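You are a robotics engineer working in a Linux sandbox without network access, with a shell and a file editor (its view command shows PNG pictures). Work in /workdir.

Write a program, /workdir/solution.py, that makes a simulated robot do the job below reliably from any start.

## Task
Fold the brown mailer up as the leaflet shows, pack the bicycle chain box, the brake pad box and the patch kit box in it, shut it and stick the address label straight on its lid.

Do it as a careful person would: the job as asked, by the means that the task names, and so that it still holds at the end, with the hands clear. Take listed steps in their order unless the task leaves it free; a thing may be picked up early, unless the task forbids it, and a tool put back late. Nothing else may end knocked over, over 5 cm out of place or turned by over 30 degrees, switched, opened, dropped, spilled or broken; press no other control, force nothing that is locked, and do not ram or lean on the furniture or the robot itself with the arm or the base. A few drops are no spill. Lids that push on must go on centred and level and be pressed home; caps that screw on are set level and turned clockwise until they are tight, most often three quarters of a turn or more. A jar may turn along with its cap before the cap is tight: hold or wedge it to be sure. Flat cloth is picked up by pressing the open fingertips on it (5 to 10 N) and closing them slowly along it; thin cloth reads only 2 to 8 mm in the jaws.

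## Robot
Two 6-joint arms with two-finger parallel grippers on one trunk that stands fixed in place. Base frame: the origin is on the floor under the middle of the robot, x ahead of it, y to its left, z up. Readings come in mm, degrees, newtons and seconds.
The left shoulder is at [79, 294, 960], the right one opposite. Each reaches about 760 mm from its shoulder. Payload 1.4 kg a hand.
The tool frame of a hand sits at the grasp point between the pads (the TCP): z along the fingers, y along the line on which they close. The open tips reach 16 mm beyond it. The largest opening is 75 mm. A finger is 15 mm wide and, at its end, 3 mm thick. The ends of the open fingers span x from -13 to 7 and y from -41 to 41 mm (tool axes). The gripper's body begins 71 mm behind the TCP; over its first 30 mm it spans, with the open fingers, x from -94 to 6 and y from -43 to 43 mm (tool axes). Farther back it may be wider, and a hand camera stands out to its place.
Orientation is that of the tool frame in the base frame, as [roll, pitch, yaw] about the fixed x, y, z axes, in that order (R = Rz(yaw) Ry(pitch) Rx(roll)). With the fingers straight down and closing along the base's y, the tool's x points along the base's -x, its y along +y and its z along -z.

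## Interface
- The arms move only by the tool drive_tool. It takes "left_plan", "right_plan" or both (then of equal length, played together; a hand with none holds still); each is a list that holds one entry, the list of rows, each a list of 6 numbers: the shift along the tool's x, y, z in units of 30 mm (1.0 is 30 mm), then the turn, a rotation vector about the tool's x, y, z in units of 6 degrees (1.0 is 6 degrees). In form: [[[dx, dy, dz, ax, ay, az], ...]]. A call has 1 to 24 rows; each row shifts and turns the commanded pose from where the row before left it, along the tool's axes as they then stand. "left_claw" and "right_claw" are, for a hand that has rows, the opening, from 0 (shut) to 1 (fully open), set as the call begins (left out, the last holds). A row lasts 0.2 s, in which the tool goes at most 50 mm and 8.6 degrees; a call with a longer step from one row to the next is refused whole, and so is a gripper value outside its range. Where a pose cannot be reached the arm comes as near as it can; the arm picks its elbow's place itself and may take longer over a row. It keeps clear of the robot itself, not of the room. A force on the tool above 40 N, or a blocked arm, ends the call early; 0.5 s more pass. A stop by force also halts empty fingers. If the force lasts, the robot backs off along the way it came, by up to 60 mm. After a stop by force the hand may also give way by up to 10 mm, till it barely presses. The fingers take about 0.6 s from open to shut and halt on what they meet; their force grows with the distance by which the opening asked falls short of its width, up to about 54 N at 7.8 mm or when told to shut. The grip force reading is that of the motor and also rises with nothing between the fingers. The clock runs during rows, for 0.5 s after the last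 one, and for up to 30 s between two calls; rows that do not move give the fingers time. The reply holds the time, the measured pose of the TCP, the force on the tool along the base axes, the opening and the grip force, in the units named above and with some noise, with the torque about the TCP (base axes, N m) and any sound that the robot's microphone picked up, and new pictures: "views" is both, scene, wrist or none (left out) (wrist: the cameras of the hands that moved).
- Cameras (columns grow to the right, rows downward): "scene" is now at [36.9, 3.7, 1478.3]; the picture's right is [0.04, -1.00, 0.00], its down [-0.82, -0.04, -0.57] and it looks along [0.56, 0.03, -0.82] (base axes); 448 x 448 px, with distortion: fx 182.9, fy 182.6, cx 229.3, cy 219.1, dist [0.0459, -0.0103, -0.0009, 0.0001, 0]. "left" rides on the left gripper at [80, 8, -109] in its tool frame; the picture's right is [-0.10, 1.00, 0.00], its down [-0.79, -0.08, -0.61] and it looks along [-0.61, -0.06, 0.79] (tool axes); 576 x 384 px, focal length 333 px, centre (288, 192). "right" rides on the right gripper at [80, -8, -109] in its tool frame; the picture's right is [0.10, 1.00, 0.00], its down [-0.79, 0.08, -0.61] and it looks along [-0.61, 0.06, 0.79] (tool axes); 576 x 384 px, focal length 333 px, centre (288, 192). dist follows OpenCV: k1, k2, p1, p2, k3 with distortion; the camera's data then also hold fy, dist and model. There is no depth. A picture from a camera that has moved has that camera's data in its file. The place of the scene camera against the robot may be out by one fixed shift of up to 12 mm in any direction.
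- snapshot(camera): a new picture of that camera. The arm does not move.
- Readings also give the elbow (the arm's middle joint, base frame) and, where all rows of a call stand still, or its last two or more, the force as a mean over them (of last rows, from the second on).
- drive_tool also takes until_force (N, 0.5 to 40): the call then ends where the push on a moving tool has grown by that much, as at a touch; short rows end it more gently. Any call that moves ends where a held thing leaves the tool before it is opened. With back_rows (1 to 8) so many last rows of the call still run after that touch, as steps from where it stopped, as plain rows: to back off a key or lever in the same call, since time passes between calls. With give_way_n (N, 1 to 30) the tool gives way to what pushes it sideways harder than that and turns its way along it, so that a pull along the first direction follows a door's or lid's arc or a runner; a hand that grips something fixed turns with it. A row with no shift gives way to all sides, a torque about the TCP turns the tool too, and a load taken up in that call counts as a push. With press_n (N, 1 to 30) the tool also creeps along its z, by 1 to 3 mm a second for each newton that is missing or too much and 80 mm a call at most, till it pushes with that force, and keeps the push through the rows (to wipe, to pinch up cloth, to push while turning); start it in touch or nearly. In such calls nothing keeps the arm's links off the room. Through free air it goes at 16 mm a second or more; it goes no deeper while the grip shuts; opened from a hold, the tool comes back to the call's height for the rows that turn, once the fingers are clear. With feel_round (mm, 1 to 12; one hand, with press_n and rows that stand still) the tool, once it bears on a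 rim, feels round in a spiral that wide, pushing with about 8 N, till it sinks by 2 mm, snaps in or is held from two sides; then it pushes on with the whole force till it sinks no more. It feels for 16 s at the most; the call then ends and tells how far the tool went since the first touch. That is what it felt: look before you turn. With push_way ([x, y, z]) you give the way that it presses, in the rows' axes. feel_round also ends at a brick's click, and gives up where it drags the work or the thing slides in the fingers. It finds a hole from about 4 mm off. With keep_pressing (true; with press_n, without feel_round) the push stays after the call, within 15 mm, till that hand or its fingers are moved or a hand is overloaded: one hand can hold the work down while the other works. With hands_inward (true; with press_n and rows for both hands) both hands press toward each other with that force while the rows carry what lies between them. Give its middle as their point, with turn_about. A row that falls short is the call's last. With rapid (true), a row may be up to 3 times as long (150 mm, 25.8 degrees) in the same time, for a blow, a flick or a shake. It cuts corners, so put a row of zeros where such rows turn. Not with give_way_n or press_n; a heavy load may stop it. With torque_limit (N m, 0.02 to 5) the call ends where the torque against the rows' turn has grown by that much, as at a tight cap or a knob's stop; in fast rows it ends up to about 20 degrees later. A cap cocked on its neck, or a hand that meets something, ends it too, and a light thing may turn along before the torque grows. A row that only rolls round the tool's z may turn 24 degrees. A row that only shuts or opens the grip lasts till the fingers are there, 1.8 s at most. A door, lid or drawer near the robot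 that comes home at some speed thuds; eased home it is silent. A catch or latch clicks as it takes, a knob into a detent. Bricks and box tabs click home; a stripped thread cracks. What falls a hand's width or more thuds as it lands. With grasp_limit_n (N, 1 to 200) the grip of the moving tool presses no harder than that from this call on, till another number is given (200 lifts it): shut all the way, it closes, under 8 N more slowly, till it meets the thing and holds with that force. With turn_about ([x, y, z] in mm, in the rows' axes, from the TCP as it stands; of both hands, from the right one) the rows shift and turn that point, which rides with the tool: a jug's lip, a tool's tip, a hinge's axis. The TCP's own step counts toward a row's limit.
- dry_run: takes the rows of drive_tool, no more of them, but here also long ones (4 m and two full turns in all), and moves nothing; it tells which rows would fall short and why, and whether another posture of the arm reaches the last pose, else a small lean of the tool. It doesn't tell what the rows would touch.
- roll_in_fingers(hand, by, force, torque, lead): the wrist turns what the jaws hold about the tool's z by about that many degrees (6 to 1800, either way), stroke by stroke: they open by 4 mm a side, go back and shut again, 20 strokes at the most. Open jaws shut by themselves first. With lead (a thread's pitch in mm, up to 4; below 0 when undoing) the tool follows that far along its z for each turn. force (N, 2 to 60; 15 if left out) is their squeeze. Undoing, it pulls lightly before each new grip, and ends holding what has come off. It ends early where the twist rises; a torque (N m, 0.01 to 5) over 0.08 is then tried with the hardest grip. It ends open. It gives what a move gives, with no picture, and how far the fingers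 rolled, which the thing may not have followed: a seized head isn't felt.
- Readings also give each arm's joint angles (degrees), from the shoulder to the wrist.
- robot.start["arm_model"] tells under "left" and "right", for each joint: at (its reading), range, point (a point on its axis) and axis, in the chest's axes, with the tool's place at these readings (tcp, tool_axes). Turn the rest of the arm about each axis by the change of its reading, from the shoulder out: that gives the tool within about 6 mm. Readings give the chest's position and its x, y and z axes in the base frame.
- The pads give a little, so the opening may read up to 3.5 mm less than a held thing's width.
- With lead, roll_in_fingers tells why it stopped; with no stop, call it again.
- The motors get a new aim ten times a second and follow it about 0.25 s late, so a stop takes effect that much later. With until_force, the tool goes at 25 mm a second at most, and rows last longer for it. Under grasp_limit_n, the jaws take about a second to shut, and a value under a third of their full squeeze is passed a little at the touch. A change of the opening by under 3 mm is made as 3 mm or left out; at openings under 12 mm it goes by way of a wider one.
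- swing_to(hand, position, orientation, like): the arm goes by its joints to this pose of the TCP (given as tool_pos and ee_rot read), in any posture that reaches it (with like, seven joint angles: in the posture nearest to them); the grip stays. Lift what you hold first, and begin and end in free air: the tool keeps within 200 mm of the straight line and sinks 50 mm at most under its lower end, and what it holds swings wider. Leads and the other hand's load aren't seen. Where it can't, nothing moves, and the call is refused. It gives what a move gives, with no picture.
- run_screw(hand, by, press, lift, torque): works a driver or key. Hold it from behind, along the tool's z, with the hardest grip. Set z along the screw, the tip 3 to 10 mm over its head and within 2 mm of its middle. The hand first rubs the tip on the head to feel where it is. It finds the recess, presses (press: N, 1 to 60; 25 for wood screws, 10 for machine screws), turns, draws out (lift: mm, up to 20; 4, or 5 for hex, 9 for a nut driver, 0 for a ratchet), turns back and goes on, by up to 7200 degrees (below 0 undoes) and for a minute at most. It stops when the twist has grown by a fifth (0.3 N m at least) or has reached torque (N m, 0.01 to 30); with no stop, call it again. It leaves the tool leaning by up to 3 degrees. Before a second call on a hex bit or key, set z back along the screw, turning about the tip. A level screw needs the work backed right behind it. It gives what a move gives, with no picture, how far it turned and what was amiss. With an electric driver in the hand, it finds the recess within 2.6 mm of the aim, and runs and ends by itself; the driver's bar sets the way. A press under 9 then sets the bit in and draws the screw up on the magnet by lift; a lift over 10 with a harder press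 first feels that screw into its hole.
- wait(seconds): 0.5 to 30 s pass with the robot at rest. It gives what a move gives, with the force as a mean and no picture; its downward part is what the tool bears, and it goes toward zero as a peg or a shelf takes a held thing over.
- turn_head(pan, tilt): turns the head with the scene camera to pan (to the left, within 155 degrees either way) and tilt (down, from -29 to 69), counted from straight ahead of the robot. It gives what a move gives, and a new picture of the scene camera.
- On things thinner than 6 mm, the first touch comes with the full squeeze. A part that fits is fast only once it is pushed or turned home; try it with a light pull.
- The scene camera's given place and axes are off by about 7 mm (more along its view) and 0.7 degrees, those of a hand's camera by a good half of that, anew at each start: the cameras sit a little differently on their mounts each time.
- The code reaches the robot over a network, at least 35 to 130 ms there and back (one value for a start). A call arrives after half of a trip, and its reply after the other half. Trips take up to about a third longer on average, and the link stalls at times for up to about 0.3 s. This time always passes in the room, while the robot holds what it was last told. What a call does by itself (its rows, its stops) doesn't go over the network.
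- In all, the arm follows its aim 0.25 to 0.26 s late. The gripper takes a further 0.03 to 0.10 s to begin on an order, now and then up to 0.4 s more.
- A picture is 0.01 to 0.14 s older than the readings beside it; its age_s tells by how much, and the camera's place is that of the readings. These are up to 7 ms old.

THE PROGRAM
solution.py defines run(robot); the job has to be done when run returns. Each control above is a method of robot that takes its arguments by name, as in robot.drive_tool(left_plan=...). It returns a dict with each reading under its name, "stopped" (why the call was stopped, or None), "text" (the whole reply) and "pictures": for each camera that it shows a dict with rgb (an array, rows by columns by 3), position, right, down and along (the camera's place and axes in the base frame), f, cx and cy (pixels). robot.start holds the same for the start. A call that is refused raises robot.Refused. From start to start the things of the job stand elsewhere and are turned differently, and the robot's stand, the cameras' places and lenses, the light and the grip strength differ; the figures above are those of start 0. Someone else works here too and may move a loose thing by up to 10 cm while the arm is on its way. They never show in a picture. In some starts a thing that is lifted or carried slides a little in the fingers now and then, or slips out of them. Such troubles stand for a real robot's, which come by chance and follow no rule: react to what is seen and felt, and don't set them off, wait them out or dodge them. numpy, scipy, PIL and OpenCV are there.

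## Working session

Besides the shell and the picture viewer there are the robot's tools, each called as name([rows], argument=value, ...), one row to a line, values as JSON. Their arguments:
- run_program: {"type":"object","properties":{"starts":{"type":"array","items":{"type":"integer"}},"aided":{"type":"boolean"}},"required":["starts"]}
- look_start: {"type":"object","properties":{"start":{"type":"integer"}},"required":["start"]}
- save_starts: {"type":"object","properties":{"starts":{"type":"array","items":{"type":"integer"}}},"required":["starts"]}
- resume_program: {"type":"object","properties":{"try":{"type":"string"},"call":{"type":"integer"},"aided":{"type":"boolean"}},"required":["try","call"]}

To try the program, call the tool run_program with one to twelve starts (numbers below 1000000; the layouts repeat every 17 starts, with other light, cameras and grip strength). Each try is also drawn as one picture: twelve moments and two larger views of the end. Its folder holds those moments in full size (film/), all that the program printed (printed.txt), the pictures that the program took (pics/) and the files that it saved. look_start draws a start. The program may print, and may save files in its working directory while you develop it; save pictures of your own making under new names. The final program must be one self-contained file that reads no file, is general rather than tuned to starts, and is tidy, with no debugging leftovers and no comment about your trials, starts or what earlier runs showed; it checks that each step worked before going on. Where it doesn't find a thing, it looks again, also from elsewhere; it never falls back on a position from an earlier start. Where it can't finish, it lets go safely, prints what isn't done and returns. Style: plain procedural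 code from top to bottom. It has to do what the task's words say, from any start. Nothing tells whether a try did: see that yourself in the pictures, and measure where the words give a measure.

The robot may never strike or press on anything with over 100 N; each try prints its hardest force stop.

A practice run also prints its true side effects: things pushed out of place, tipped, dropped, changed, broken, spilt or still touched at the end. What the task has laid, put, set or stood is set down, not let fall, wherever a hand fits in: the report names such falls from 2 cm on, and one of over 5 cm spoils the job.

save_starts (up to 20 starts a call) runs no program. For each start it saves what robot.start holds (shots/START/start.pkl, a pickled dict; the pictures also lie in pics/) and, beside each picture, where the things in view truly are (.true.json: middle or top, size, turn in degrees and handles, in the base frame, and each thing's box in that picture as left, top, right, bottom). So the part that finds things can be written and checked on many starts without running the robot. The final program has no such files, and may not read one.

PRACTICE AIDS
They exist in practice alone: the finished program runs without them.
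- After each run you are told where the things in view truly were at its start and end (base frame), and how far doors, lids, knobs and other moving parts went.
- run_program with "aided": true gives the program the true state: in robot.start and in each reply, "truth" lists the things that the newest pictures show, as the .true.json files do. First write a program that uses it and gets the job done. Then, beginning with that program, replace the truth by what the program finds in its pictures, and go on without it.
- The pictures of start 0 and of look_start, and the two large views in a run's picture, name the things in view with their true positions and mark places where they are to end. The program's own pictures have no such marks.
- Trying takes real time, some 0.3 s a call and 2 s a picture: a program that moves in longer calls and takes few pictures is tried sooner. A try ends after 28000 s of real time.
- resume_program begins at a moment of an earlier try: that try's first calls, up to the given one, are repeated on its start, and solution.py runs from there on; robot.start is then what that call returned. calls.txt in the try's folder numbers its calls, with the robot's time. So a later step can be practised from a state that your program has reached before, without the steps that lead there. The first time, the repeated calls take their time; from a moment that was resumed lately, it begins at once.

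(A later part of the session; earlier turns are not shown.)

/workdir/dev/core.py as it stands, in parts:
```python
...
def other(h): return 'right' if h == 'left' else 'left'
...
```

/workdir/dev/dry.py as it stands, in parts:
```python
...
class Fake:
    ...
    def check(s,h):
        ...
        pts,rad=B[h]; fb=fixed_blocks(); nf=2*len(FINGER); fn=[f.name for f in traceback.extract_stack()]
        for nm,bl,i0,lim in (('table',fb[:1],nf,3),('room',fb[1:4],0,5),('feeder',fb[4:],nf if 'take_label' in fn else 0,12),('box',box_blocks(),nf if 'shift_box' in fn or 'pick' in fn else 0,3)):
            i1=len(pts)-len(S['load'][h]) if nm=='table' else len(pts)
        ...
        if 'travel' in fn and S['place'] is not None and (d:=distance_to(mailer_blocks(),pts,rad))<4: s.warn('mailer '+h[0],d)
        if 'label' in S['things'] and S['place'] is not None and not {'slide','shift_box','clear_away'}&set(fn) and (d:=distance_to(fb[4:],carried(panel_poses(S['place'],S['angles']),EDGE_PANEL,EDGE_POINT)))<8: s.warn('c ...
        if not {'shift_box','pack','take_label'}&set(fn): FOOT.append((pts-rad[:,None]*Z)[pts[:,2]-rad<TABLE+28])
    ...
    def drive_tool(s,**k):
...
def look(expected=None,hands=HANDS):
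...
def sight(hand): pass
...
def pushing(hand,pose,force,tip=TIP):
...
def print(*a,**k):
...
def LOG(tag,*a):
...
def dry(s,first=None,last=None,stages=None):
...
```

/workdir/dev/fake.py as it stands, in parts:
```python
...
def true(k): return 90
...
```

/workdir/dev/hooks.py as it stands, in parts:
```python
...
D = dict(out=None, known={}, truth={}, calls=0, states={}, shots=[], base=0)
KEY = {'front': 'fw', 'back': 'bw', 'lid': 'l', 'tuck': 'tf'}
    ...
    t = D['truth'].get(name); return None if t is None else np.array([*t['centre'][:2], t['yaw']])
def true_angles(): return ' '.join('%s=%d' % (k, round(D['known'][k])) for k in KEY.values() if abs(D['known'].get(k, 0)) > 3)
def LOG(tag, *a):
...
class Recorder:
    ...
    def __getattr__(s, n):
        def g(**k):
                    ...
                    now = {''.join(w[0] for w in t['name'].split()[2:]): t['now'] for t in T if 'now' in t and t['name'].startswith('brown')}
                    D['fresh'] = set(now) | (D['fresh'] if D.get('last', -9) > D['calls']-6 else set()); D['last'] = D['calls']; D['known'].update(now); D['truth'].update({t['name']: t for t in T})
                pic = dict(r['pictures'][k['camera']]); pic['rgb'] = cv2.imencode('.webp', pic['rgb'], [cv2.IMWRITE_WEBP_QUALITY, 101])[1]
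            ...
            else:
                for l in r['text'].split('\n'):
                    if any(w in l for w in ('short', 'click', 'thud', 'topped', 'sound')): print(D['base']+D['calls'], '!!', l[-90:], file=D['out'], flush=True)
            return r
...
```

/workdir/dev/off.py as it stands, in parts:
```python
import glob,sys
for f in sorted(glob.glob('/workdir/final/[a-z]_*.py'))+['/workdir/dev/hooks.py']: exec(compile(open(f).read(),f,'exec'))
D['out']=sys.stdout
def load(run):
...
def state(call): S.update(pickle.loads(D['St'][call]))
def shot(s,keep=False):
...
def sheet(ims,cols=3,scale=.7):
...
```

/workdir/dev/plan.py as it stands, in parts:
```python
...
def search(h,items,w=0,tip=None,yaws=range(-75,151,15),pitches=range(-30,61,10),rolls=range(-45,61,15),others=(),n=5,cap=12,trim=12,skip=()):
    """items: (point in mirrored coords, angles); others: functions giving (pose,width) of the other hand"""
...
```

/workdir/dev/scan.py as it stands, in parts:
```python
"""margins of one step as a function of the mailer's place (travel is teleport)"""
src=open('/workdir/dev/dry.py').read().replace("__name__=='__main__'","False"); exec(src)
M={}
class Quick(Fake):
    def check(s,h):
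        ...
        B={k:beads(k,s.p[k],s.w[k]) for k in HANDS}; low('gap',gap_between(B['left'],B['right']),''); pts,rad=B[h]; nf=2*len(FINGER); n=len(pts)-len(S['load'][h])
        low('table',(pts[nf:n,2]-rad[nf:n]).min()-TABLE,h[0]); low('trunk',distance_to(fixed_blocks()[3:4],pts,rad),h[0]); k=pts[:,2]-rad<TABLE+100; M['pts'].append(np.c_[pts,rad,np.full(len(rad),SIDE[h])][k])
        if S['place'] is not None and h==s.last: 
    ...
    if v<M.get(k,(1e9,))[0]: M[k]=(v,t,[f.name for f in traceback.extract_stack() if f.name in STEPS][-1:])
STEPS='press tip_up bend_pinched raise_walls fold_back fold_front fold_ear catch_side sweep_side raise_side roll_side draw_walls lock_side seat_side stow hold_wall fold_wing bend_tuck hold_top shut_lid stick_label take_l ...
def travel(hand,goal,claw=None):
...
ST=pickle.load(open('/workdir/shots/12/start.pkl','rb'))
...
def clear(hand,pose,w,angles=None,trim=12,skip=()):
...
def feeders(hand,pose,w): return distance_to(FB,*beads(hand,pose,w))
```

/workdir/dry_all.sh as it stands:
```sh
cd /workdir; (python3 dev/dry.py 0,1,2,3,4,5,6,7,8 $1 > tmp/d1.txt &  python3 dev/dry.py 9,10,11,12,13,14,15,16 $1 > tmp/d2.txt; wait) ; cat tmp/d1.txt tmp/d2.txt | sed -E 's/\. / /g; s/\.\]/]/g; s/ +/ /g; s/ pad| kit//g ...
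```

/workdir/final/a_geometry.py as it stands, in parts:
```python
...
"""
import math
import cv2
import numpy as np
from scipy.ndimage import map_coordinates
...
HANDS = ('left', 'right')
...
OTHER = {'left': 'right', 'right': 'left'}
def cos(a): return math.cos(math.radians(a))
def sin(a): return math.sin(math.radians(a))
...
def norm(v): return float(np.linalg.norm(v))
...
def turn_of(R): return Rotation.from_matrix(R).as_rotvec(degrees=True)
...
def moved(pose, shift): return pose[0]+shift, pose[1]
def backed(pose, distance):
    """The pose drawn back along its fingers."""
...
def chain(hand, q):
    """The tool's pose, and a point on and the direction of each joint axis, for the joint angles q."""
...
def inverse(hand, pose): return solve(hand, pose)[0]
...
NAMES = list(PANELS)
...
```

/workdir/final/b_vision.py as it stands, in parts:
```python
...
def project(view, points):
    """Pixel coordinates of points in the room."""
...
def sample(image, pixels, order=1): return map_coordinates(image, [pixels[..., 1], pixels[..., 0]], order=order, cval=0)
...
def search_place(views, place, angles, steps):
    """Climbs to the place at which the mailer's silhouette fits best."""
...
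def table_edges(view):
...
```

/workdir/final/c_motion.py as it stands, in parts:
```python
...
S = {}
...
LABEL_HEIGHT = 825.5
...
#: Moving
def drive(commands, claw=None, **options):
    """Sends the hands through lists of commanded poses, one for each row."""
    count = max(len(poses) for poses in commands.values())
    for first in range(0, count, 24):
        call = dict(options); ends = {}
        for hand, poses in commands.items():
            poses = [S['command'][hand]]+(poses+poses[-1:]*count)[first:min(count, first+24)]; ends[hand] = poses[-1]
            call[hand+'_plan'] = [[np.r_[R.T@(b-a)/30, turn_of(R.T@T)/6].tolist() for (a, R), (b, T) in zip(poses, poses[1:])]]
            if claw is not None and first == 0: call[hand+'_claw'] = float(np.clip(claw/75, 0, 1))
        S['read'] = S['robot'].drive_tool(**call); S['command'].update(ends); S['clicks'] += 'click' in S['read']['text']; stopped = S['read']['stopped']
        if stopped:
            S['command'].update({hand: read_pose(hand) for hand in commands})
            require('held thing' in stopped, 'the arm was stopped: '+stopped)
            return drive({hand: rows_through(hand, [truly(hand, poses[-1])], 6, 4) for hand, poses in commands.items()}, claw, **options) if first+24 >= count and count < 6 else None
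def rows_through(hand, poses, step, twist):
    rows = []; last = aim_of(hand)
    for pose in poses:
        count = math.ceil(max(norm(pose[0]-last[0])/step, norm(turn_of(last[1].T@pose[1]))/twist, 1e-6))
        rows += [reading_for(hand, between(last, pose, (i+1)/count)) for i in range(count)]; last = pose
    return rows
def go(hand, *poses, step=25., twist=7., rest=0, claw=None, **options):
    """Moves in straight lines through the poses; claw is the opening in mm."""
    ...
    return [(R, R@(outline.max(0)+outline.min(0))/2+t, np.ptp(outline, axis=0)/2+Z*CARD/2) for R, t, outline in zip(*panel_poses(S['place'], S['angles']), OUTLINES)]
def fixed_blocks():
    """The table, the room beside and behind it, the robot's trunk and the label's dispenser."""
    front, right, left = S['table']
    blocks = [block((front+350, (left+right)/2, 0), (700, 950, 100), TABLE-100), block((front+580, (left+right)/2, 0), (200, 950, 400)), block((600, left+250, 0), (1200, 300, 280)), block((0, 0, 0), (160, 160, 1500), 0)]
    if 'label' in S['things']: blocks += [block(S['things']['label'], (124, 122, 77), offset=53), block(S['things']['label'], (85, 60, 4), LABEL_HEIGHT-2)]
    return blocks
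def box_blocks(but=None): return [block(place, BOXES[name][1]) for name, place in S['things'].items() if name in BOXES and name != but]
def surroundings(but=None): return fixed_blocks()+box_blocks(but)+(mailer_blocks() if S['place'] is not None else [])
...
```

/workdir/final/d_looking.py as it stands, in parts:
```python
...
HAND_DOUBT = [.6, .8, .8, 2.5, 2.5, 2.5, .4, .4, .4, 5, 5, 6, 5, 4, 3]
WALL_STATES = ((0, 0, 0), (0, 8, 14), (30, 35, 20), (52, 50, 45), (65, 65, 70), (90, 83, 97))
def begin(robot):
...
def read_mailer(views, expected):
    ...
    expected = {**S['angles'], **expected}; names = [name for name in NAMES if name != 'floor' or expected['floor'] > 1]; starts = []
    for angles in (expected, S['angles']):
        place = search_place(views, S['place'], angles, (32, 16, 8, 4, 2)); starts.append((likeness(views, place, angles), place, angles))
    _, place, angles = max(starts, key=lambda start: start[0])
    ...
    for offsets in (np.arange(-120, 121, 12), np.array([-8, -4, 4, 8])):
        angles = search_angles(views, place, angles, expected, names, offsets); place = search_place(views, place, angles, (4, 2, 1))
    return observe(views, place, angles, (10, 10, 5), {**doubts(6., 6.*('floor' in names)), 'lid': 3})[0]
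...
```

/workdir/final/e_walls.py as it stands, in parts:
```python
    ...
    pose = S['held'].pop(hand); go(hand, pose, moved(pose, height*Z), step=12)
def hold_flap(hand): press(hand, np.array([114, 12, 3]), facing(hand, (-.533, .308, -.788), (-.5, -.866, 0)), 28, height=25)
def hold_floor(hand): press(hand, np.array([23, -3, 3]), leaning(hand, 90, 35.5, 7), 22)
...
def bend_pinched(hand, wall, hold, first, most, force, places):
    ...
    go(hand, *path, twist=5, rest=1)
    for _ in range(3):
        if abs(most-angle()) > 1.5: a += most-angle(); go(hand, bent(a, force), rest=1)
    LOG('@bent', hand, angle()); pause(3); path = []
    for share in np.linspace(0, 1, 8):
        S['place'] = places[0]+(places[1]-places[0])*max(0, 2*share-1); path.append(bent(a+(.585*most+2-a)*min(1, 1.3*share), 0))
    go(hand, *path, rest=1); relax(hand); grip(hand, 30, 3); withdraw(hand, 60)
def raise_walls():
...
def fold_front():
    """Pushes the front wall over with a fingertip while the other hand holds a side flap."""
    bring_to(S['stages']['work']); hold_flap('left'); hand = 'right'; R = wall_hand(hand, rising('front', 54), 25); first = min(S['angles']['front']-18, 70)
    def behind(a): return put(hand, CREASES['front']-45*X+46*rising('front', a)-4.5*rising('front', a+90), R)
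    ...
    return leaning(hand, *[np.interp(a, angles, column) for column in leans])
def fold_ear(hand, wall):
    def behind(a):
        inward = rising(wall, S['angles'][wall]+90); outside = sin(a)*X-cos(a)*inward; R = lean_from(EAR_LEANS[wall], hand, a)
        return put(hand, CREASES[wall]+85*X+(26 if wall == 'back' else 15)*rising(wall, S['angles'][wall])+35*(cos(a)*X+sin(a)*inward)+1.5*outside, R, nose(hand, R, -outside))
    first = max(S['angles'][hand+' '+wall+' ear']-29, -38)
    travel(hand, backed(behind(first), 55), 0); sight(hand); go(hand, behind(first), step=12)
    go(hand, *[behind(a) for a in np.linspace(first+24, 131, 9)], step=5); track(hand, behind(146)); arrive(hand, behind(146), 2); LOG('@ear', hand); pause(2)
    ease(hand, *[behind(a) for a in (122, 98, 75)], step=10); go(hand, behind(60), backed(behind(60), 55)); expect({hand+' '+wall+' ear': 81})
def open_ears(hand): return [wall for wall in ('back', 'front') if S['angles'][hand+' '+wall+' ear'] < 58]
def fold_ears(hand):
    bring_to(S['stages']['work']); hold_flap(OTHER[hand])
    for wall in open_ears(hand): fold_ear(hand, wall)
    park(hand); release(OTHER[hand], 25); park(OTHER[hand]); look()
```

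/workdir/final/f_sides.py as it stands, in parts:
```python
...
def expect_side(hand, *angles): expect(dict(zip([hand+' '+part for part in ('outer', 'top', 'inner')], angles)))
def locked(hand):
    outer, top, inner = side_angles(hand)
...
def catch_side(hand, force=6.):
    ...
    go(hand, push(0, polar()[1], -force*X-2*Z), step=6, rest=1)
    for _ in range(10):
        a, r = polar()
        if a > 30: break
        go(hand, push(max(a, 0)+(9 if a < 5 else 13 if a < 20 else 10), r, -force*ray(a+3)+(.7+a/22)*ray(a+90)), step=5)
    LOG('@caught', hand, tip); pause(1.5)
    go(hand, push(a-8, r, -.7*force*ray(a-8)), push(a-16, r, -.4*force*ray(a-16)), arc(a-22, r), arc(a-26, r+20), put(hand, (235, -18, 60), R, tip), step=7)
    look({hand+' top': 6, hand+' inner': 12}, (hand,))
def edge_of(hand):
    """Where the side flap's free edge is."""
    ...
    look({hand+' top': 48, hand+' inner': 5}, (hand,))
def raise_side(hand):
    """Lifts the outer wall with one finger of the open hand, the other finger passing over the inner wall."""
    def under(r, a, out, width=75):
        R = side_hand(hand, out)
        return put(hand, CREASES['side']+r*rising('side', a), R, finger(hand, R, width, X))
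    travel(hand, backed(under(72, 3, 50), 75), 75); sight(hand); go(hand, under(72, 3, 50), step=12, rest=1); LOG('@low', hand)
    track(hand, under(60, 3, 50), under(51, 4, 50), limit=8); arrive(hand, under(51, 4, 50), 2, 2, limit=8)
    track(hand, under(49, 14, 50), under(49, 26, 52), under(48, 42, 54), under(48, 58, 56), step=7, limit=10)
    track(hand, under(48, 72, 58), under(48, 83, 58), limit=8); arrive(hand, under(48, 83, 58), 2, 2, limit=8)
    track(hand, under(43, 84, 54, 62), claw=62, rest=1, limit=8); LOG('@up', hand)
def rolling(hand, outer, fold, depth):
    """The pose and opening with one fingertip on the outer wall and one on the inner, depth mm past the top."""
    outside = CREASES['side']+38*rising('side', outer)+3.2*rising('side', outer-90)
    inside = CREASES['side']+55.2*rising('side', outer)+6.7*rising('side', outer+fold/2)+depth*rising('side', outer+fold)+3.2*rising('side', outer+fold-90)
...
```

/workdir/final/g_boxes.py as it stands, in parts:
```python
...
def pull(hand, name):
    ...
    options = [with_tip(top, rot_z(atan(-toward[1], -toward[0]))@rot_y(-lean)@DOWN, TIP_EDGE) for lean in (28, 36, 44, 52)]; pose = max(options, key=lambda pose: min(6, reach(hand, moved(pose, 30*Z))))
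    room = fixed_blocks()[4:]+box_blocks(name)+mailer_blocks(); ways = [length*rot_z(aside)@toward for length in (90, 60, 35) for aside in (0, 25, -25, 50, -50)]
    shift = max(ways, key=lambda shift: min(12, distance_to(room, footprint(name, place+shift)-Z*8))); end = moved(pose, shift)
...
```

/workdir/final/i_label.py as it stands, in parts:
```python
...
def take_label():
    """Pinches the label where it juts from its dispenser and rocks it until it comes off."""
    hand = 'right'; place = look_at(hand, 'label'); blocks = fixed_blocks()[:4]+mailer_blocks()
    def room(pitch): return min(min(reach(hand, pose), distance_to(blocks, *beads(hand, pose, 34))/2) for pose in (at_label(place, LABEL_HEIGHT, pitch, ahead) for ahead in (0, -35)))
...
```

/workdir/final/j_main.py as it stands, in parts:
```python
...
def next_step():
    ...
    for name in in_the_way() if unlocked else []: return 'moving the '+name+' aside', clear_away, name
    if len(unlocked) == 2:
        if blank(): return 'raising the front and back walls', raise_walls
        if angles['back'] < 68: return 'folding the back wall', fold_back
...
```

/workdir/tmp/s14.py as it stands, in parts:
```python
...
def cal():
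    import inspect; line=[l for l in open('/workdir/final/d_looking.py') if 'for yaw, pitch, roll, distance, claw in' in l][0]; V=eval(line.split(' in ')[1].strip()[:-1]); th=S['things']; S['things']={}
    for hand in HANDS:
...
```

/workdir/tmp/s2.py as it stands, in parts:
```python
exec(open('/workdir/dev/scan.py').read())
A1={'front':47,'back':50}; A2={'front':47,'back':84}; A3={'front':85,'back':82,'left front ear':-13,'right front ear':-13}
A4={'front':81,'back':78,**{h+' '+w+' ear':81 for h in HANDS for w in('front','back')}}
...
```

View /workdir/tmp/a.png

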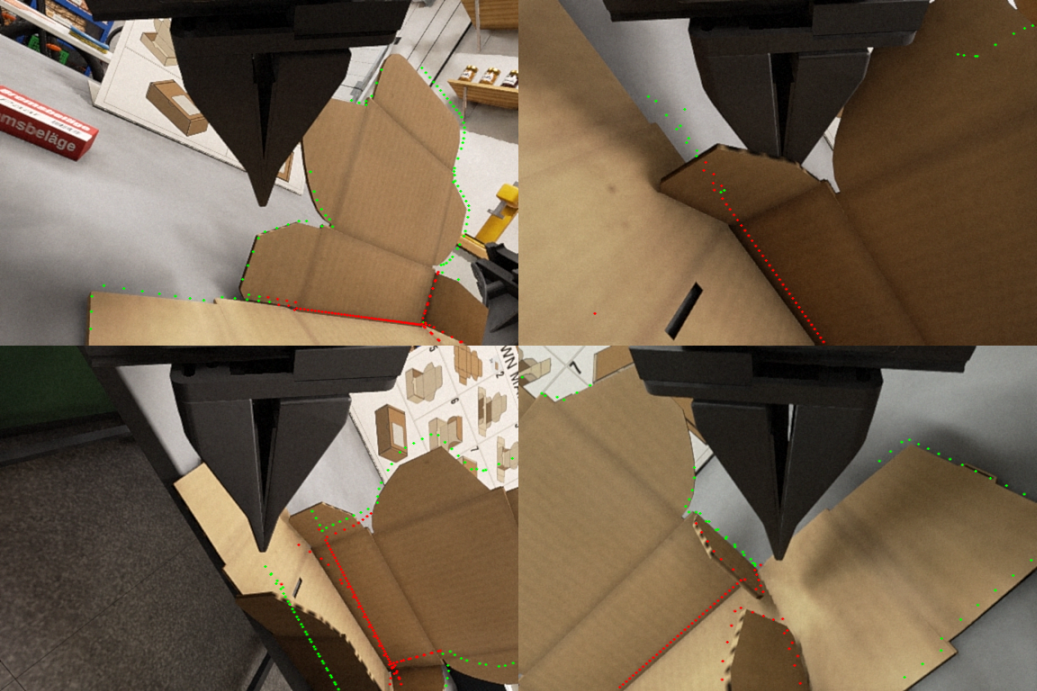

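```bash
cd /workdir; cat > tmp/t1.py <<'E'
exec(open('/workdir/dev/off.py').read())
for run in ('083_start1','083_start6','083_start9','083_start15'):
    load(run); last=None
    for c in sorted(D['St']):
        state(c)
        for h in HANDS:
            p,R=read_pose(h); q,T=S['command'][h]; d=norm(p-q)
            key=(h,int(d/10))
            if d>75 and key!=last: print(run[4:],c,h,'%.0f'%d,'rot %.0f'%norm(turn_of(R.T@T)),lag(h).round(),np.round(S['read'][h+'_wrist_force'])); last=key
E
python3 tmp/t1.py | awk '{k=$1" "$3" "int($4/10)} !(k in s){s[k]=1;print}' | head -30
```

```text
start1 109 left 95 rot 14 [ 0.  7.  3. -4. 13. -2.] [-3.  1. 22.]
start1 191 left 104 rot 20 [-0.  7.  3.  4. 16. -3.] [-1.  1. 27.]
start1 256 right 143 rot 27 [-0.  7.  4. 14. 10. -3.] [-0.  0. 23.]
start1 272 right 153 rot 29 [ 0.  8.  4. 15. 11. -4.] [-2. -1. 27.]
start1 279 left 83 rot 17 [ 6.  2.  2.  6. -8.  0.] [ 3. 17.  5.]
start6 84 left 86 rot 16 [ 1.  3.  3.  8. -1.  2.] [8. 1. 7.]
start6 84 right 95 rot 17 [-1.  4.  4.  9.  1.  1.] [ 3.  3. 10.]
start6 164 left 97 rot 14 [-0.  7.  3. -4. 13. -2.] [ 1.  0. 23.]
start6 194 left 101 rot 15 [-0.  7.  3. -1. 13. -2.] [ 2.  0. 22.]
start6 317 right 138 rot 26 [ 0.  7.  4. 14. 11. -3.] [ 0. -0. 23.]
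start6 318 right 150 rot 28 [ 0.  8.  4. 14. 12. -3.] [-2. -2. 28.]
start6 325 right 149 rot 28 [ 0.  8.  4. 14. 12. -3.] [-2. -4. 29.]
start9 97 right 78 rot 14 [-1.  4.  3.  7.  2.  0.] [3. 4. 9.]
start9 123 left 99 rot 14 [ 0.  7.  4. -5. 13. -2.] [-2.  0. 23.]
start9 151 left 100 rot 14 [ 0.  7.  4. -5. 13. -2.] [-1.  1. 23.]
start9 273 right 141 rot 26 [ 0.  7.  5. 13. 10. -3.] [-1. -1. 24.]
start9 274 right 154 rot 28 [ 0.  8.  5. 13. 12. -3.] [-2.  0. 27.]
start9 280 left 80 rot 17 [ 6.  2.  1.  6. -9.  1.] [ 3. 17.  4.]
start9 492 right 110 rot 22 [  3.  -4.  -2. -13. -10.   4.] [  2. -10. -13.]
start9 493 right 107 rot 21 [  3.  -3.  -3. -14.  -6.   4.] [ -6. -13.  -0.]
start9 498 left 111 rot 19 [1. 8. 4. 6. 2. 0.] [-2.  5.  9.]
start9 498 right 80 rot 15 [ 2. -2. -3. -9. -6.  2.] [ 1. -8. -6.]
start9 532 left 76 rot 19 [ 3. 13. -3.  9.  2. -1.] [-0.  0. -1.]
start15 70 left 88 rot 8 [ -5.   6.   2. -14.   3.  -2.] [-17. -18.  21.]
start15 71 left 108 rot 10 [ -6.   7.   1. -17.   5.  -3.] [-13. -19.  23.]
start15 105 left 97 rot 14 [ 0.  7.  3. -3. 13. -2.] [ 1.  1. 22.]
start15 254 right 140 rot 26 [ 0.  7.  4. 13. 10. -3.] [-1. -1. 24.]
start15 255 right 154 rot 29 [ 0.  8.  4. 14. 12. -3.] [-1. -3. 31.]
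start15 346 left 115 rot 22 [ 1.  7.  3. 10.  8.  1.] [ 1. -0.  0.]
start15 414 left 79 rot 17 [ 0.  2.  1. 14.  0.  1.] [-1.  1.  9.]
```

```bash
cd /workdir; cat > tmp/t2.py <<'E'
exec(open('/workdir/dev/scan.py').read())
F=Quick(ST); begin(F); S['table']=np.array([250.,-450,500])
def behind(hand,wall,a,w,r,lean,s=35):
    inward = rising(wall, w+90); outside = sin(a)*X-cos(a)*inward; R = leaning(hand,*lean)
    return put(hand, CREASES[wall]+85*X+r*rising(wall, w)+s*(cos(a)*X+sin(a)*inward)+1.5*outside, R, nose(hand, R, -outside))
for a,w,r in ((-33,72,26),(-33,82,26),(0,88,26),(30,90,24),(60,90,22),(100,88,16),(120,84,13),(140,80,12)):
  out=[]
  for hand in HANDS:
    res=[]
    for place in ((410,76,-91),(424,96,-95),(400,66,-87),(424,70,-87)):
        S['place']=np.array(place,float); S['angles']=dict.fromkeys(NAMES,0.); expect({'front':87,'back':w,'left front ear':-13,'right front ear':-13,hand+' back ear':a})
        lean=[np.interp(a,[t[0] for t in EAR_LEANS['back']],[t[i] for t in EAR_LEANS['back']]) for i in (1,2,3)]
        p=behind(hand,'back',a,w,r,lean); c=clear(hand,p,0); res.append((reach(hand,p),feeders(hand,p,0)))
    c=[x for x in c if x[1]!='table' or x[0]<8]
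    out.append('%s reach %d feed %d '%(hand[0],min(x[0] for x in res),min(x[1] for x in res))+' '.join('%s %d'%(n.replace(hand+' ',''),v) for v,n in c[:3]))
  print(a,w,r,' | '.join(out))
E
python3 tmp/t2.py; python3 - <<'E'
exec(open('/workdir/dev/off.py').read())
load('083_start15'); state(55); print({k:v.round() for k,v in S['things'].items()})
E
```

```text
-33 72 26 l reach 42 feed 269 back ear 1 wing 11 outer 30 | r reach 56 feed 0 back ear 1 wing 11 outer 30
-33 82 26 l reach 42 feed 269 back ear 0 wing 7 back 31 | r reach 56 feed 1 back ear 0 wing 7 back 31
0 88 26 l reach 42 feed 280 back ear 1 wing 16 outer 26 | r reach 56 feed 6 back ear 1 wing 16 outer 26
30 90 24 l reach 41 feed 282 back ear -1 wing 17 outer 24 | r reach 52 feed 9 back ear -1 wing 17 outer 24
60 90 22 l reach 39 feed 276 back ear 1 outer 20 wing 21 | r reach 48 feed 0 back ear 1 outer 20 wing 21
100 88 16 l reach 36 feed 256 back ear 6 outer 14 floor 15 | r reach 46 feed 8 back ear 6 outer 14 floor 15
120 84 13 l reach 36 feed 243 back ear 8 floor 13 wing 13 | r reach 44 feed 20 back ear 8 floor 13 wing 13
140 80 12 l reach 37 feed 230 back ear 5 wing 8 back 11 | r reach 41 feed 26 back ear 5 wing 8 back 11
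{'bicycle chain box': array([ 396.,  283., -134.]), 'brake pad box': array([ 516.,  256., -123.]), 'patch kit box': array([ 393., -343.,  -25.]), 'label': array([ 594., -299.,  -67.])}
```

```bash
cd /workdir; cat > tmp/t1.py <<'E'
exec(open('/workdir/dev/off.py').read())
Sh=load('083_start15')
for c in range(66,74): state(c); print(c,pose_of('left')[0].round(),aim_of('left')[0].round(),np.round(S['read']['left_wrist_force']),S['read']['left_elbow'],S['table'])
state(70); print(pose_of('left')[1].round(2), chain('left',inverse('left',pose_of('left')))[1].round())
ims=[]
for s in Sh:
    if s['camera']=='scene' and len(ims)<1: ims.append(cv2.resize(shot(s)['rgb'][60:330,20:425,::-1],(576,384)))
    if s['call'] in (56,57): ims.append(shot(s)['rgb'][::-1,::-1,::-1])
sheet(ims,2,1)
E
python3 tmp/t1.py
```

```text
66 [558. 322. 812.] [566. 340. 810.] [-4. -6.  1.] [299.0, 330.1, 1105.0] [ 296. -548.  402.]
67 [559. 323. 810.] [566. 340. 793.] [ 2. -6.  6.] [298.8, 329.1, 1105.2] [ 296. -548.  402.]
68 [560. 324. 809.] [573. 357. 776.] [ -5. -11.  14.] [299.0, 330.0, 1105.0] [ 296. -548.  402.]
69 [561. 326. 807.] [579. 373. 760.] [-13. -16.  16.] [299.0, 330.0, 1105.0] [ 296. -548.  402.]
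70 [561. 327. 806.] [583. 387. 746.] [-17. -18.  21.] [301.0, 331.0, 1102.0] [ 296. -548.  402.]
71 [560. 326. 817.] [588. 400. 743.] [-13. -19.  23.] [319.9, 339.9, 1063.2] [ 296. -548.  402.]
72 [559. 320. 822.] [560. 326. 817.] [ 2. -2.  2.] [319.0, 336.8, 1066.0] [ 296. -548.  402.]
73 [558. 318. 826.] [560. 326. 817.] [-2. -1. -1.] [319.0, 336.8, 1066.0] [ 296. -548.  402.]
[[ 0.5 -0.9 -0. ]
 [-0.9 -0.5 -0. ]
 [-0.   0.  -1. ]] [[  60.  300.  919.]
 [  80.  303.  960.]
 [ 302.  334. 1099.]
 [ 546.  368. 1047.]
 [ 544.  368.  973.]
 [ 544.  368.  973.]]
```

View /workdir/tmp/a.png

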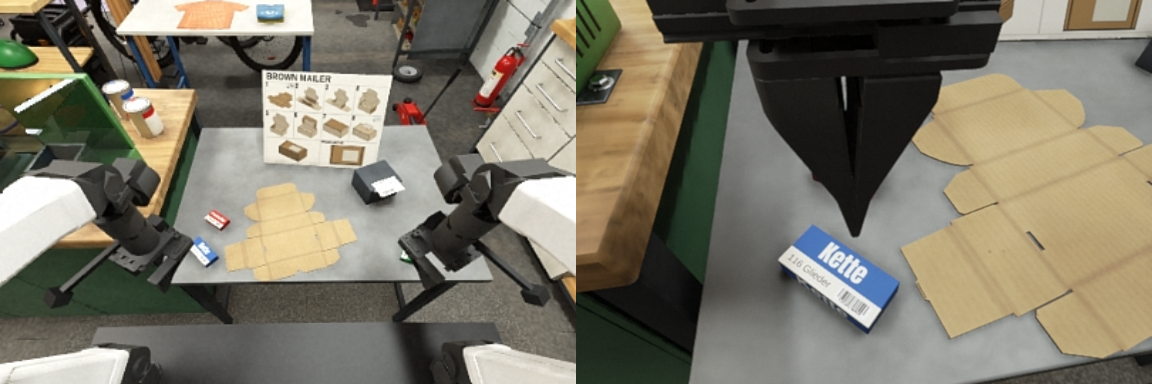

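```bash
cd /workdir; cat > tmp/t1.py <<'E'
exec(open('/workdir/dev/off.py').read()); import json
for s in list(range(17))+[100,101,102]:
    st=pickle.load(open(f'/workdir/shots/{s}/start.pkl','rb'))
    class R: start=st
    begin(R); sh=dict(st['pictures']['scene'],camera='scene',arms={h:(read_pose(h),width_of(h)) for h in HANDS}); v=view_of(sh); T=table_edges(v)
    J=json.load(open(glob.glob(f'/workdir/shots/{s}/pics/*scene.true.json')[0])); J=J if isinstance(J,list) else J.get('things',J)
    b=[t['centre'] for t in J if 'button' in t['name']]
    ys=np.arange(T[2]-60,T[2]+200,3.); xs=np.arange(250,1300,10.); g=grid(xs,ys,900); px=project(v,g); m=(sample(v['brown'],px)>.15)*(sample(v['shade'],px)>5.6)
    first=[(x,ys[r.argmax()]-T[2]) for x,r in zip(xs,m) if r.sum()>8]
    print(s,T,b,'x from',first[0][0] if first else None,'edge',np.percentile([f[1] for f in first],[20,50]) if first else None)
E
python3 tmp/t1.py
```

```text
0 [ 350. -636.  314.] [] x from 400.0 edge [144. 144.]
1 [ 250. -324.  626.] [] x from 720.0 edge [-60. -60.]
2 [ 352. -204.  746.] [] x from None edge None
3 [ 362. -348.  602.] [[483.0, 720.0, 910.0]] x from 420.0 edge [-54. -51.]
4 [ 292. -596.  354.] [] x from None edge None
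5 [ 312. -356.  594.] [] x from 370.0 edge [-60. -60.]
6 [ 364. -424.  526.] [[483.0, 670.0, 910.0]] x from 410.0 edge [-18. -15.]
7 [ 270. -264.  686.] [] x from 780.0 edge [-60. -60.]
8 [ 294. -408.  542.] [[433.0, 670.0, 910.0]] x from 350.0 edge [-45. -45.]
9 [ 306. -600.  350.] [] x from None edge None
10 [ 306. -340.  610.] [] x from 720.0 edge [-60. -30.]
11 [ 314. -688.  262.] [] x from 960.0 edge [33. 33.]
12 [ 302. -620.  330.] [] x from 910.0 edge [3. 3.]
13 [ 302. -632.  318.] [] x from 920.0 edge [-21. -21.]
14 [ 260. -184.  766.] [] x from 1210.0 edge [174. 174.]
15 [ 296. -620.  330.] [] x from 350.0 edge [42.6 48. ]
16 [ 300. -412.  538.] [[433.0, 670.0, 910.0]] x from 370.0 edge [-54. -48.]
100 [ 306. -600.  350.] [] x from 370.0 edge [6. 6.]
101 [ 294. -396.  554.] [] x from 360.0 edge [-45. -45.]
102 [ 354. -656.  294.] [] x from 400.0 edge [147.  148.5]
```

```bash
cd /workdir; cat > tmp/t1.py <<'E'
exec(open('/workdir/dev/off.py').read())
ims=[]
for run in ('082_start0','083_start1','083_start6','083_start9','082_start12','083_start15'):
    Sh=load(run); s=[s for s in Sh if s['camera']=='scene'][1]; sh=shot(s); state(60); v=view_of(sh); T=S['table']; im=cv2.resize(v['rgb'][...,::-1].copy(),None,fx=2,fy=2,interpolation=cv2.INTER_CUBIC)
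    for dy,z,c in ((0,750,(255,0,0)),(0,900,(0,0,255)),(50,900,(0,255,0)),(100,900,(0,255,255))):
        for p in project(v,np.array([[x,T[2]+dy,z] for x in range(300,1000,50)],float)): cv2.circle(im,tuple(np.rint(p*2+.5).astype(int)),1,c,-1)
    print(run,T); ims.append(im[230:520,90:400])
sheet(ims,3,1.3)
E
python3 tmp/t1.py
```

```text
082_start0 [ 348. -448.  502.]
083_start1 [ 250. -516.  434.]
083_start6 [ 364. -432.  518.]
083_start9 [ 306. -368.  582.]
082_start12 [ 302. -412.  538.]
083_start15 [ 296. -548.  402.]
```

View /workdir/tmp/a.png

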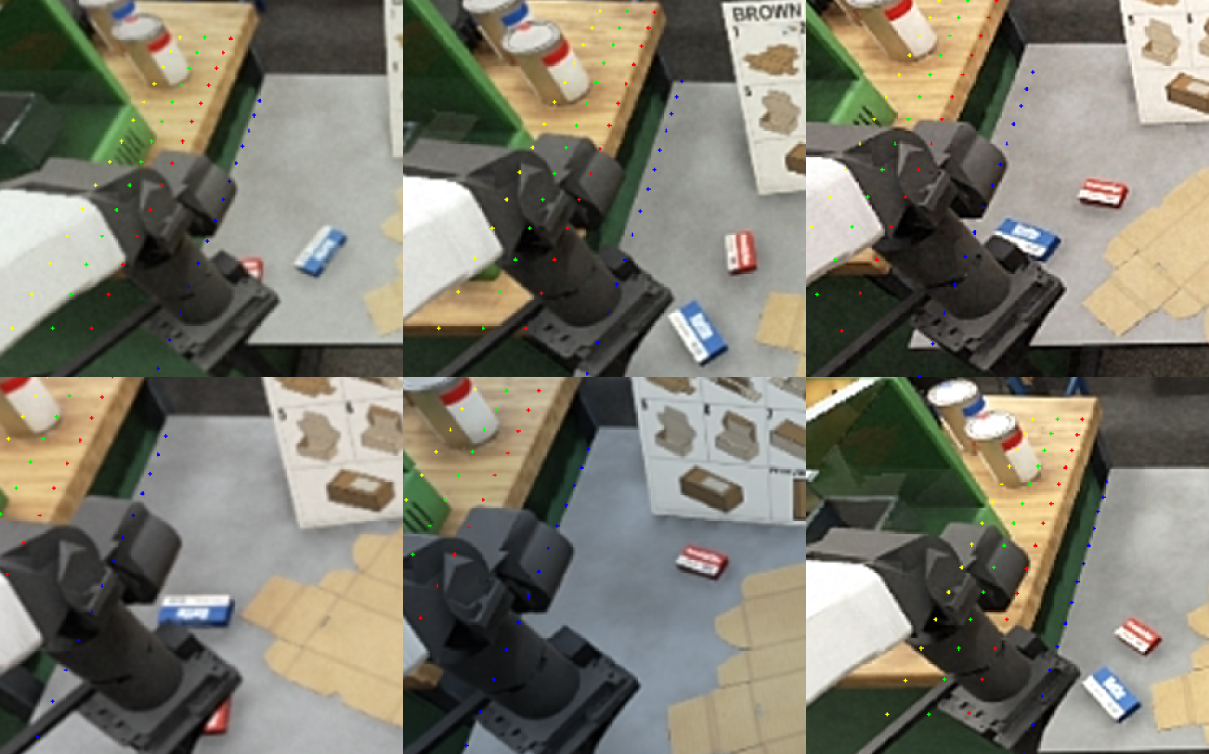

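```bash
cd /workdir; cat > tmp/ed.py <<'E'
def rep(p,a,b,n=1):
    p='/workdir/final/'+[f for f in __import__('os').listdir('/workdir/final') if f.startswith(p) and f.endswith('.py')][0]; s=open(p).read(); assert s.count(a)>=1,('missing',a[:60]); assert n==0 or s.count(a)==n,('count',s.count(a),a[:60]); open(p,'w').write(s.replace(a,b))
def redef(p,name,new):
    import ast
    p='/workdir/final/'+[f for f in __import__('os').listdir('/workdir/final') if f.startswith(p) and f.endswith('.py')][0]; s=open(p).read(); L=s.split('\n')
    n=[n for n in ast.parse(s).body if getattr(n,'name',None)==name or isinstance(n,ast.Assign) and getattr(n.targets[0],'id',None)==name][0]
    L[n.lineno-1:n.end_lineno]=new.strip('\n').split('\n') if new.strip() else []; open(p,'w').write('\n'.join(L))
E
python3 - <<'E'
exec(open('/workdir/tmp/ed.py').read())
redef('c_','drive','''
def drive(commands, claw=None, **options):
    """Sends the hands through lists of commanded poses, one for each row."""
    count = max(len(poses) for poses in commands.values()); commands = {hand: (poses+poses[-1:]*count)[:count] for hand, poses in commands.items()}
    for first in range(0, count, 24):
        call = dict(options)
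        for hand, poses in commands.items():
            poses = [S['command'][hand]]+poses[first:first+24]
            call[hand+'_plan'] = [[np.r_[R.T@(b-a)/30, turn_of(R.T@T)/6].tolist() for (a, R), (b, T) in zip(poses, poses[1:])]]
            if claw is not None and first == 0: call[hand+'_claw'] = float(np.clip(claw/75, 0, 1))
        S['read'] = S['robot'].drive_tool(**call); S['clicks'] += 'click' in S['read']['text']
        if S['read']['stopped']: return carry_on({hand: poses[first:] for hand, poses in commands.items()})
        S['command'].update({hand: poses[first:first+24][-1] for hand, poses in commands.items()})
def carry_on(commands):
    """A stop takes both commands back to where the hands are. Where card has only slid from open jaws, the move is finished."""
    stopped = S['read']['stopped']; wanted = S['command']; S['command'] = {hand: read_pose(hand) for hand in HANDS}
    require('held thing' in stopped and not S['carried'], 'the arm was stopped: '+stopped)
    for hand in S['held']: go(hand, truly(hand, wanted[hand]), step=10)
    row = re.search(r'row (\\d+)', stopped); row = int(row[1])-1 if row else -1
    drive({hand: rows_through(hand, [truly(hand, pose) for pose in poses[row:]], 10, 5) for hand, poses in commands.items()})
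''')
rep('a_','import math\n','import math\nimport re\n')
rep('c_','block((600, left+250, 0), (1200, 300, 280)), ','block((600, left+170, 0), (1200, 300, 130)), block((600, left+250, 0), (1200, 300, 450)), ')
rep('c_','''def fixed_blocks():
    """The table, the room beside and behind it, the robot's trunk and the label's dispenser."""
    front, right, left = S['table']
    blocks = [''','''def room_blocks():
    """The table, what stands behind and beside it, and the robot's trunk."""
    front, right, left = S['table']
    return [''')
rep('c_','''    if 'label' in S['things']: blocks += [block(S['things']['label'], (124, 122, 77), offset=53), block(S['things']['label'], (85, 60, 4), LABEL_HEIGHT-2)]
    return blocks
''','''def dispenser_blocks():
    if 'label' not in S['things']: return []
    return [block(S['things']['label'], (124, 122, 77), offset=53), block(S['things']['label'], (85, 60, 4), LABEL_HEIGHT-2)]
def fixed_blocks(): return room_blocks()+dispenser_blocks()
''')
rep('g_','fixed_blocks()[4:]','dispenser_blocks()'); rep('j_','fixed_blocks()[4:]','dispenser_blocks()'); rep('i_','fixed_blocks()[:4]','room_blocks()')
rep('e_',"def hold_flap(hand): press(hand, np.array([114, 12, 3]), facing(hand, (-.533, .308, -.788), (-.5, -.866, 0)), 28, height=25)","def hold_flap(hand, force): press(hand, np.array([114, 12, 3]), facing(hand, (-.533, .308, -.788), (-.5, -.866, 0)), force, height=25)")
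rep('e_',"hold_flap('left');","hold_flap('left', 28);"); rep('e_',"hold_flap(OTHER[hand])","hold_flap(OTHER[hand], 18)")
redef('e_','fold_ear','''
def fold_ear(hand, wall):
    """Pushes an ear round from behind. Its wall gives way to upright at first; at the end a low push spares the wall."""
    def behind(a):
        upright = np.interp(a, [first+15, first+45, 90, 140], [rest, 91, 89, max(rest, 80)]); up = np.interp(a, [40, 115], [26, 13]) if wall == 'back' else 15
        inward = rising(wall, upright+90); outside = sin(a)*X-cos(a)*inward; R = lean_from(EAR_LEANS[wall], hand, a)
        return put(hand, CREASES[wall]+85*X+up*rising(wall, upright)+36*(cos(a)*X+sin(a)*inward)+1.5*outside, R, nose(hand, R, -outside))
    first = max(S['angles'][hand+' '+wall+' ear']-29, -38); rest = S['angles'][wall]
    travel(hand, backed(behind(first), 55), 0); sight(hand); go(hand, behind(first), step=12)
    go(hand, *[behind(a) for a in np.linspace(first+15, 128, 10)], step=5); track(hand, behind(142), limit=6); arrive(hand, behind(142), 2, 3, limit=6); LOG('@ear', hand); pause(2)
    ease(hand, *[behind(a) for a in (120, 97, 75)], step=10); go(hand, behind(60), backed(behind(60), 55)); expect({hand+' '+wall+' ear': 79})
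''')
rep('f_','''    for _ in range(10):
        a, r = polar()
        if a > 30: break
        go(hand, push(max(a, 0)+(9 if a < 5 else 13 if a < 20 else 10), r, -force*ray(a+3)+(.7+a/22)*ray(a+90)), step=5)
    LOG('@caught', hand, tip); pause(1.5)
    go(hand, push(a-8, r, -.7*force*ray(a-8)), push(a-16, r, -.4*force*ray(a-16)), arc(a-22, r), arc(a-26, r+20), put(hand, (235, -18, 60), R, tip), step=7)
    look({hand+' top': 6, hand+' inner': 12}, (hand,))
''','''    for _ in range(12):
        a, r = polar(); LOG('@@catch', hand, tip, a, r)
        if a > 40: break
        go(hand, push(max(a, 0)+(9 if a < 5 else 13 if a < 20 else 10), r, -force*ray(a+3)+min(2.4, .7+a/22)*ray(a+90)), step=5)
    LOG('@caught', hand, tip); pause(1.5)
    go(hand, push(a-10, r, -.7*force*ray(a-10)), push(a-20, r, -.4*force*ray(a-20)), arc(a-27, r), arc(a-32, r+20), put(hand, (235, -18, 60), R, tip), step=7)
    expect_side(hand, 0, 6, 6)
''')
redef('f_','sweep_side','''
def crease_side(hand):
    """Takes the flap between the parted fingers and turns them upright. One fingertip holds the outer wall down, so the top crease bends."""
    def fork(x, z, out, width, down=0.):
        R = side_hand(hand, out); tip = finger(hand, R, width, X)
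        return pushing(hand, put(hand, (x, 6, z), R, tip), way(hand, (-.3*down, 0, -down)), tip)
    x, _, z = edge_of(hand); width = float(np.clip(.74*z-.67*(x-144)+22, 40, 75))
    travel(hand, fork(222, 40, 48, width), width); sight(hand); go(hand, fork(218, 12, 48, width), step=12); settle(hand, fork(216, 9, 48, width)); offset = sag(hand)*[1, 1, .6]
    go(hand, *[moved(fork(x, 5, 48, width), offset) for x in (212, 190)], step=6, rest=1); LOG('@under', hand, finger(hand, aim_of(hand)[1], width, X))
    track(hand, fork(168, 6, 48, width), fork(146, 6, 48, width), step=7, limit=7); arrive(hand, fork(146, 6, 48, width), 2, 2, limit=7); LOG('@in', hand, finger(hand, aim_of(hand)[1], width, X))
    for width in np.arange(18, width-5, 11)[::-1]: track(hand, fork(146, 6, 48, width), claw=width, limit=7)
    go(hand, *[fork(146, 5, out, 18, down) for out, down in ((36, 3), (22, 5), (8, 7), (-8, 7))], step=6, twist=4, rest=2); LOG('@creased', hand, finger(hand, aim_of(hand)[1], width, X)); pause(2)
    go(hand, *[fork(147, 5, out, 18, down) for out, down in ((6, 5), (22, 3), (36, 0))], step=8, twist=5); grip(hand, 45, 2); withdraw(hand, 80)
    look({hand+' outer': 0, hand+' top': 54, hand+' inner': 6}, (hand,))
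''')
redef('f_','raise_side','''
def raise_side(hand):
    """Lifts the outer wall with one finger of the open hand, the flap swinging past the other."""
    def under(r, a, width=75):
        R = side_hand(hand, np.interp(a, [14, 72], [50, 58])-(75-width)/3)
        return put(hand, CREASES['side']+r*rising('side', a), R, finger(hand, R, width, X))
    first = max(3, side_angles(hand)[0]-22); start = under(72 if first < 10 else 50, first)
    travel(hand, backed(start, 75), 75); sight(hand); go(hand, start, step=12, rest=1)
    if first < 10: track(hand, under(60, 3), under(51, 5), limit=8); arrive(hand, under(51, 5), 2, 2, limit=8)
    track(hand, *[under(48.5, a) for a in (14, 26, 42, 58) if a > first], step=7, limit=10)
    track(hand, under(48, 72), under(48, 83), limit=8); arrive(hand, under(48, 83), 2, 2, limit=8)
    track(hand, under(43, 84, 62), claw=62, rest=1, limit=8); LOG('@up', hand)
''')
rep('f_','''    for _ in range(3):
        if edge_of(hand)[2] < 11: catch_side(hand)
    require(edge_of(hand)[2] > 9, 'the side flap did not stay up')
    if sum(side_angles(hand)[1:]) < 45: sweep_side(hand)
    raise_side''','''    for _ in range(3):
        if creased(hand): break
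        if edge_of(hand)[2] < 24: catch_side(hand)
        crease_side(hand)
    require(creased(hand), 'the top of the side wall did not bend')
    raise_side''')
rep('f_','def locked(hand):',"def creased(hand): return sum(side_angles(hand)[1:]) > 38\ndef locked(hand):")
redef('d_','WALL_STATES',"WALL_STATES = [(outer, top, inner) for outer in (0, 15, 30, 45, 60, 75) for top, inner in ((0, 0), (25, 5), (54, 6), (60, 35), (65, 70))]+[(90, 83, 97)]")
rep('d_','''    for angles in (expected, S['angles']):
        place = search_place(views, S['place'], angles, (32, 16, 8, 4, 2));''','''    for angles in (expected, S['angles']):
        place = search_place(views, S['place'], angles, (2,) if S['held'] else (32, 16, 8, 4, 2));''')
rep('d_',"place = search_place(views, place, angles, (4, 2, 1))","place = search_place(views, place, angles, (1,) if S['held'] else (4, 2, 1))")
rep('j_',"    if len(unlocked) == 2:\n","    if len(unlocked) == 2 and all(len(open_ears(hand)) == 2 for hand in HANDS):\n")
E
python3 - <<'E'
p='/workdir/dev/dry.py'; s=open(p).read()
s=s.replace("('room',fb[1:4],0,5),('feeder',fb[4:]","('room',fb[1:5],0,5),('feeder',fb[5:]").replace("distance_to(fb[4:],","distance_to(fb[5:],"); open(p,'w').write(s)
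p='/workdir/dev/scan.py'; s=open(p).read(); s=s.replace("fixed_blocks()[3:4]","fixed_blocks()[4:5]").replace('sweep_side','crease_side'); open(p,'w').write(s)
p='/workdir/dev/hooks.py'; s=open(p).read()
s=s.replace("D['fresh'] = set(now) | (D['fresh'] if D.get('last', -9) > D['calls']-6 else set()); D['last'] = D['calls'];","D['fresh'] = set(now) | D.get('fresh', set());")
s=s.replace("            else:\n                for l in","            else:\n                if not {'travel', 'park'} & {f.name for f in traceback.extract_stack()}: D['fresh'] = set()\n                for l in")
s=s.replace("'%s=%d' % (k, round(D['known'][k])) for k in KEY.values()","'%s%s%d' % (k, '=' if k in D['fresh'] else '~', round(D['known'][k])) for k in KEY.values()")
open(p,'w').write(s)
E
sh dry_all.sh sticking
```

```text
== 0 calls 482 t 890 shift brake [481 412 -81] 40 [540 380 0]
 card-feeder travel 0
== 1 calls 492 t 900 shift chain [367 281 -141] 0 [540 340 -30] | shift brake [512 241 -166] 0 [540 240 -60]
== 2 calls 493 t 903 shift chain [426 272 -77] 0 [540 360 -30] | shift brake [560 260 -150] 10 [560 260 0]
== 3 calls 481 t 882 shift patch [432 -236 -165] 0 [440 -280 0]
== 4 calls 482 t 891 shift chain [457 357 -156] 0 [510 360 90]
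== 5 calls 486 t 895 shift brake [359 370 -67] 0 [350 420 0] | pull chain [641 286 -68]
== 6 calls 540 t 1050 shift patch [444 -169 -140] 0 [440 -280 0] | pull brake [626 315 -103] | shift brake [536 313 -103] 0 [520 320 0]
== 7 calls 515 t 960 shift chain [360 280 -56] 0 [540 280 -30] | shift brake [469 208 -97] 0 [540 360 -30] | shift brake [540 360 -30] 10 [540 360 0]
 room l fold_side>crease_side -10
== 8 calls 494 t 904 shift chain [405 350 -73] 0 [410 420 0] | shift patch [435 -244 -168] 10 [430 -280 0]
== 9 calls 503 t 930 shift brake [377 361 -174] 0 [370 420 0] | shift patch [438 -170 -178] 20 [430 -280 0]
 feeder r shift_box>pick 9
== 10 calls 493 t 903 shift brake [435 343 -25] 0 [530 340 0] | shift chain [598 227 -74] 30 [610 220 0]
== 11 calls 492 t 897 shift brake [434 372 -51] 0 [430 420 0] | shift patch [333 -180 -81] 0 [350 -280 0]
== 12 calls 498 t 913 shift patch [405 -228 -153] 0 [410 -280 0] | pull brake [646 288 -110] | shift brake [556 290 -110] 0 [530 280 0]
== 13 calls 494 t 904 shift chain [384 372 -35] 0 [390 420 0] | shift patch [389 -115 -169] 10 [390 -280 0]
== 14 calls 492 t 902 shift chain [347 275 -16] 0 [540 280 30] | shift brake [479 351 -106] 20 [540 380 0]
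== 15 calls 486 t 895 shift chain [395 282 -135] 20 [570 340 0] | route crease_side left [0, 2, 1] 3 | pull brake [511 257 -126]
 box l raise_walls>press 0; room l crease_side>travel 3; room l fold_side>crease_side -23
== 16 calls 493 t 900 shift chain [420 349 -180] 0 [410 420 0] | shift patch [367 -165 -62] 0 [370 -280 0]
```

```bash
cd /workdir; cat tmp/s3.py | cut -c1-330; python3 tmp/s5.py "(410,46,-91)" 2>&1 | cut -c1-200
```

```text
exec(open('/workdir/tmp/s2.py').read())
FEED={s:truths(s)['address label'] for s in range(17)}
def feed(m,starts=range(17)):
    P=np.vstack(m['pts']); C=np.vstack(m['card']); out={}
    for s in starts:
        bl=[block(FEED[s],(124,122,77),offset=53),block(FEED[s],(85,60,4),LABEL_HEIGHT-2)]
        out[s]=min(distance_to(bl,P[:,:3],P[:,3]),distance_to(bl,C)+0)
    return out
def worst(m): return ' '.join('%d:%d'%(s,v) for s,v in sorted(feed(m).items(),key=lambda x:x[1]) if v<15)
if sys.argv[0].endswith('s3.py'):
  for p in [(410,60,-90),(410,85,-90),(410,60,-84)]:
    print(p)
    for k,(fn,a) in STEPS_.items():
        m=trial(fn,p,a); print('  %-6s %-9s'%(k,cell(m)),worst(m),flush=True)
[[410.0, 46.0, -91.0], [396.0, 46.0, -91.0], [424.0, 46.0, -91.0], [410.0, 32.0, -91.0], [410.0, 60.0, -91.0], [410.0, 46.0, -95.0], [410.0, 46.0, -87.0]]
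front  ok46    ok47    ok45    ok48    ok44    ok44    ok47    | gap 24 trunk 18 |  | 26.0
earsR  ok13    ok10    ok16    ok12    ok13    ok9     ok18    | reach 13 table 16 | 9:0 13:1 14:2 16:5 8:6 5:10 | -5.0
earsL  ok19    ok16    ok22    ok18    ok21    ok26    ok13    | reach 19 table 16 | 14:11 13:13 | -1.0
sideR  ok14    ok11    ok17    ok14    ok15    ok9     ok20    | reach 14 gap 12 table 20 | 7:-10 | -17.0
sideL  ok21    G7      ok24    ok20    ok22    ok27    ok15    | reach 21 gap 9 table 20 |  | 54.0
seat   ok32    ok34    ok30    ok34    ok30    ok32    ok32    |  |  | 59.0
chain  ok43    ok44    ok41    ok41    ok44    ok43    ok42    |  |  | 59.0
brake  ok49    ok46    ok51    ok52    ok46    ok47    ok50    |  |  | 59.0
patch  ok43    ok44    ok41    ok44    ok41    ok41    ok44    |  |  | 59.0
wingR  ok32    ok30    ok35    ok34    ok30    ok32    ok34    |  |  | 45.0
wingL  ok32    ok32    ok30    ok32    ok31    ok26    ok32    |  |  | 59.0
tuck   ok3     rj41    ok5     G7      ok5     ok3     G4      | reach 3(rj4 bend_tuck) gap 10 |  | 78.0
shut   ok19    ok23    ok15    ok19    ok19    ok24    ok13    | reach 19 |  | 78.0
label  ok8     T2      ok6     ok7     ok10    ok9     ok8     | reach 8 gap 9 trunk 9(r stick_label) |  | 78.0
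```

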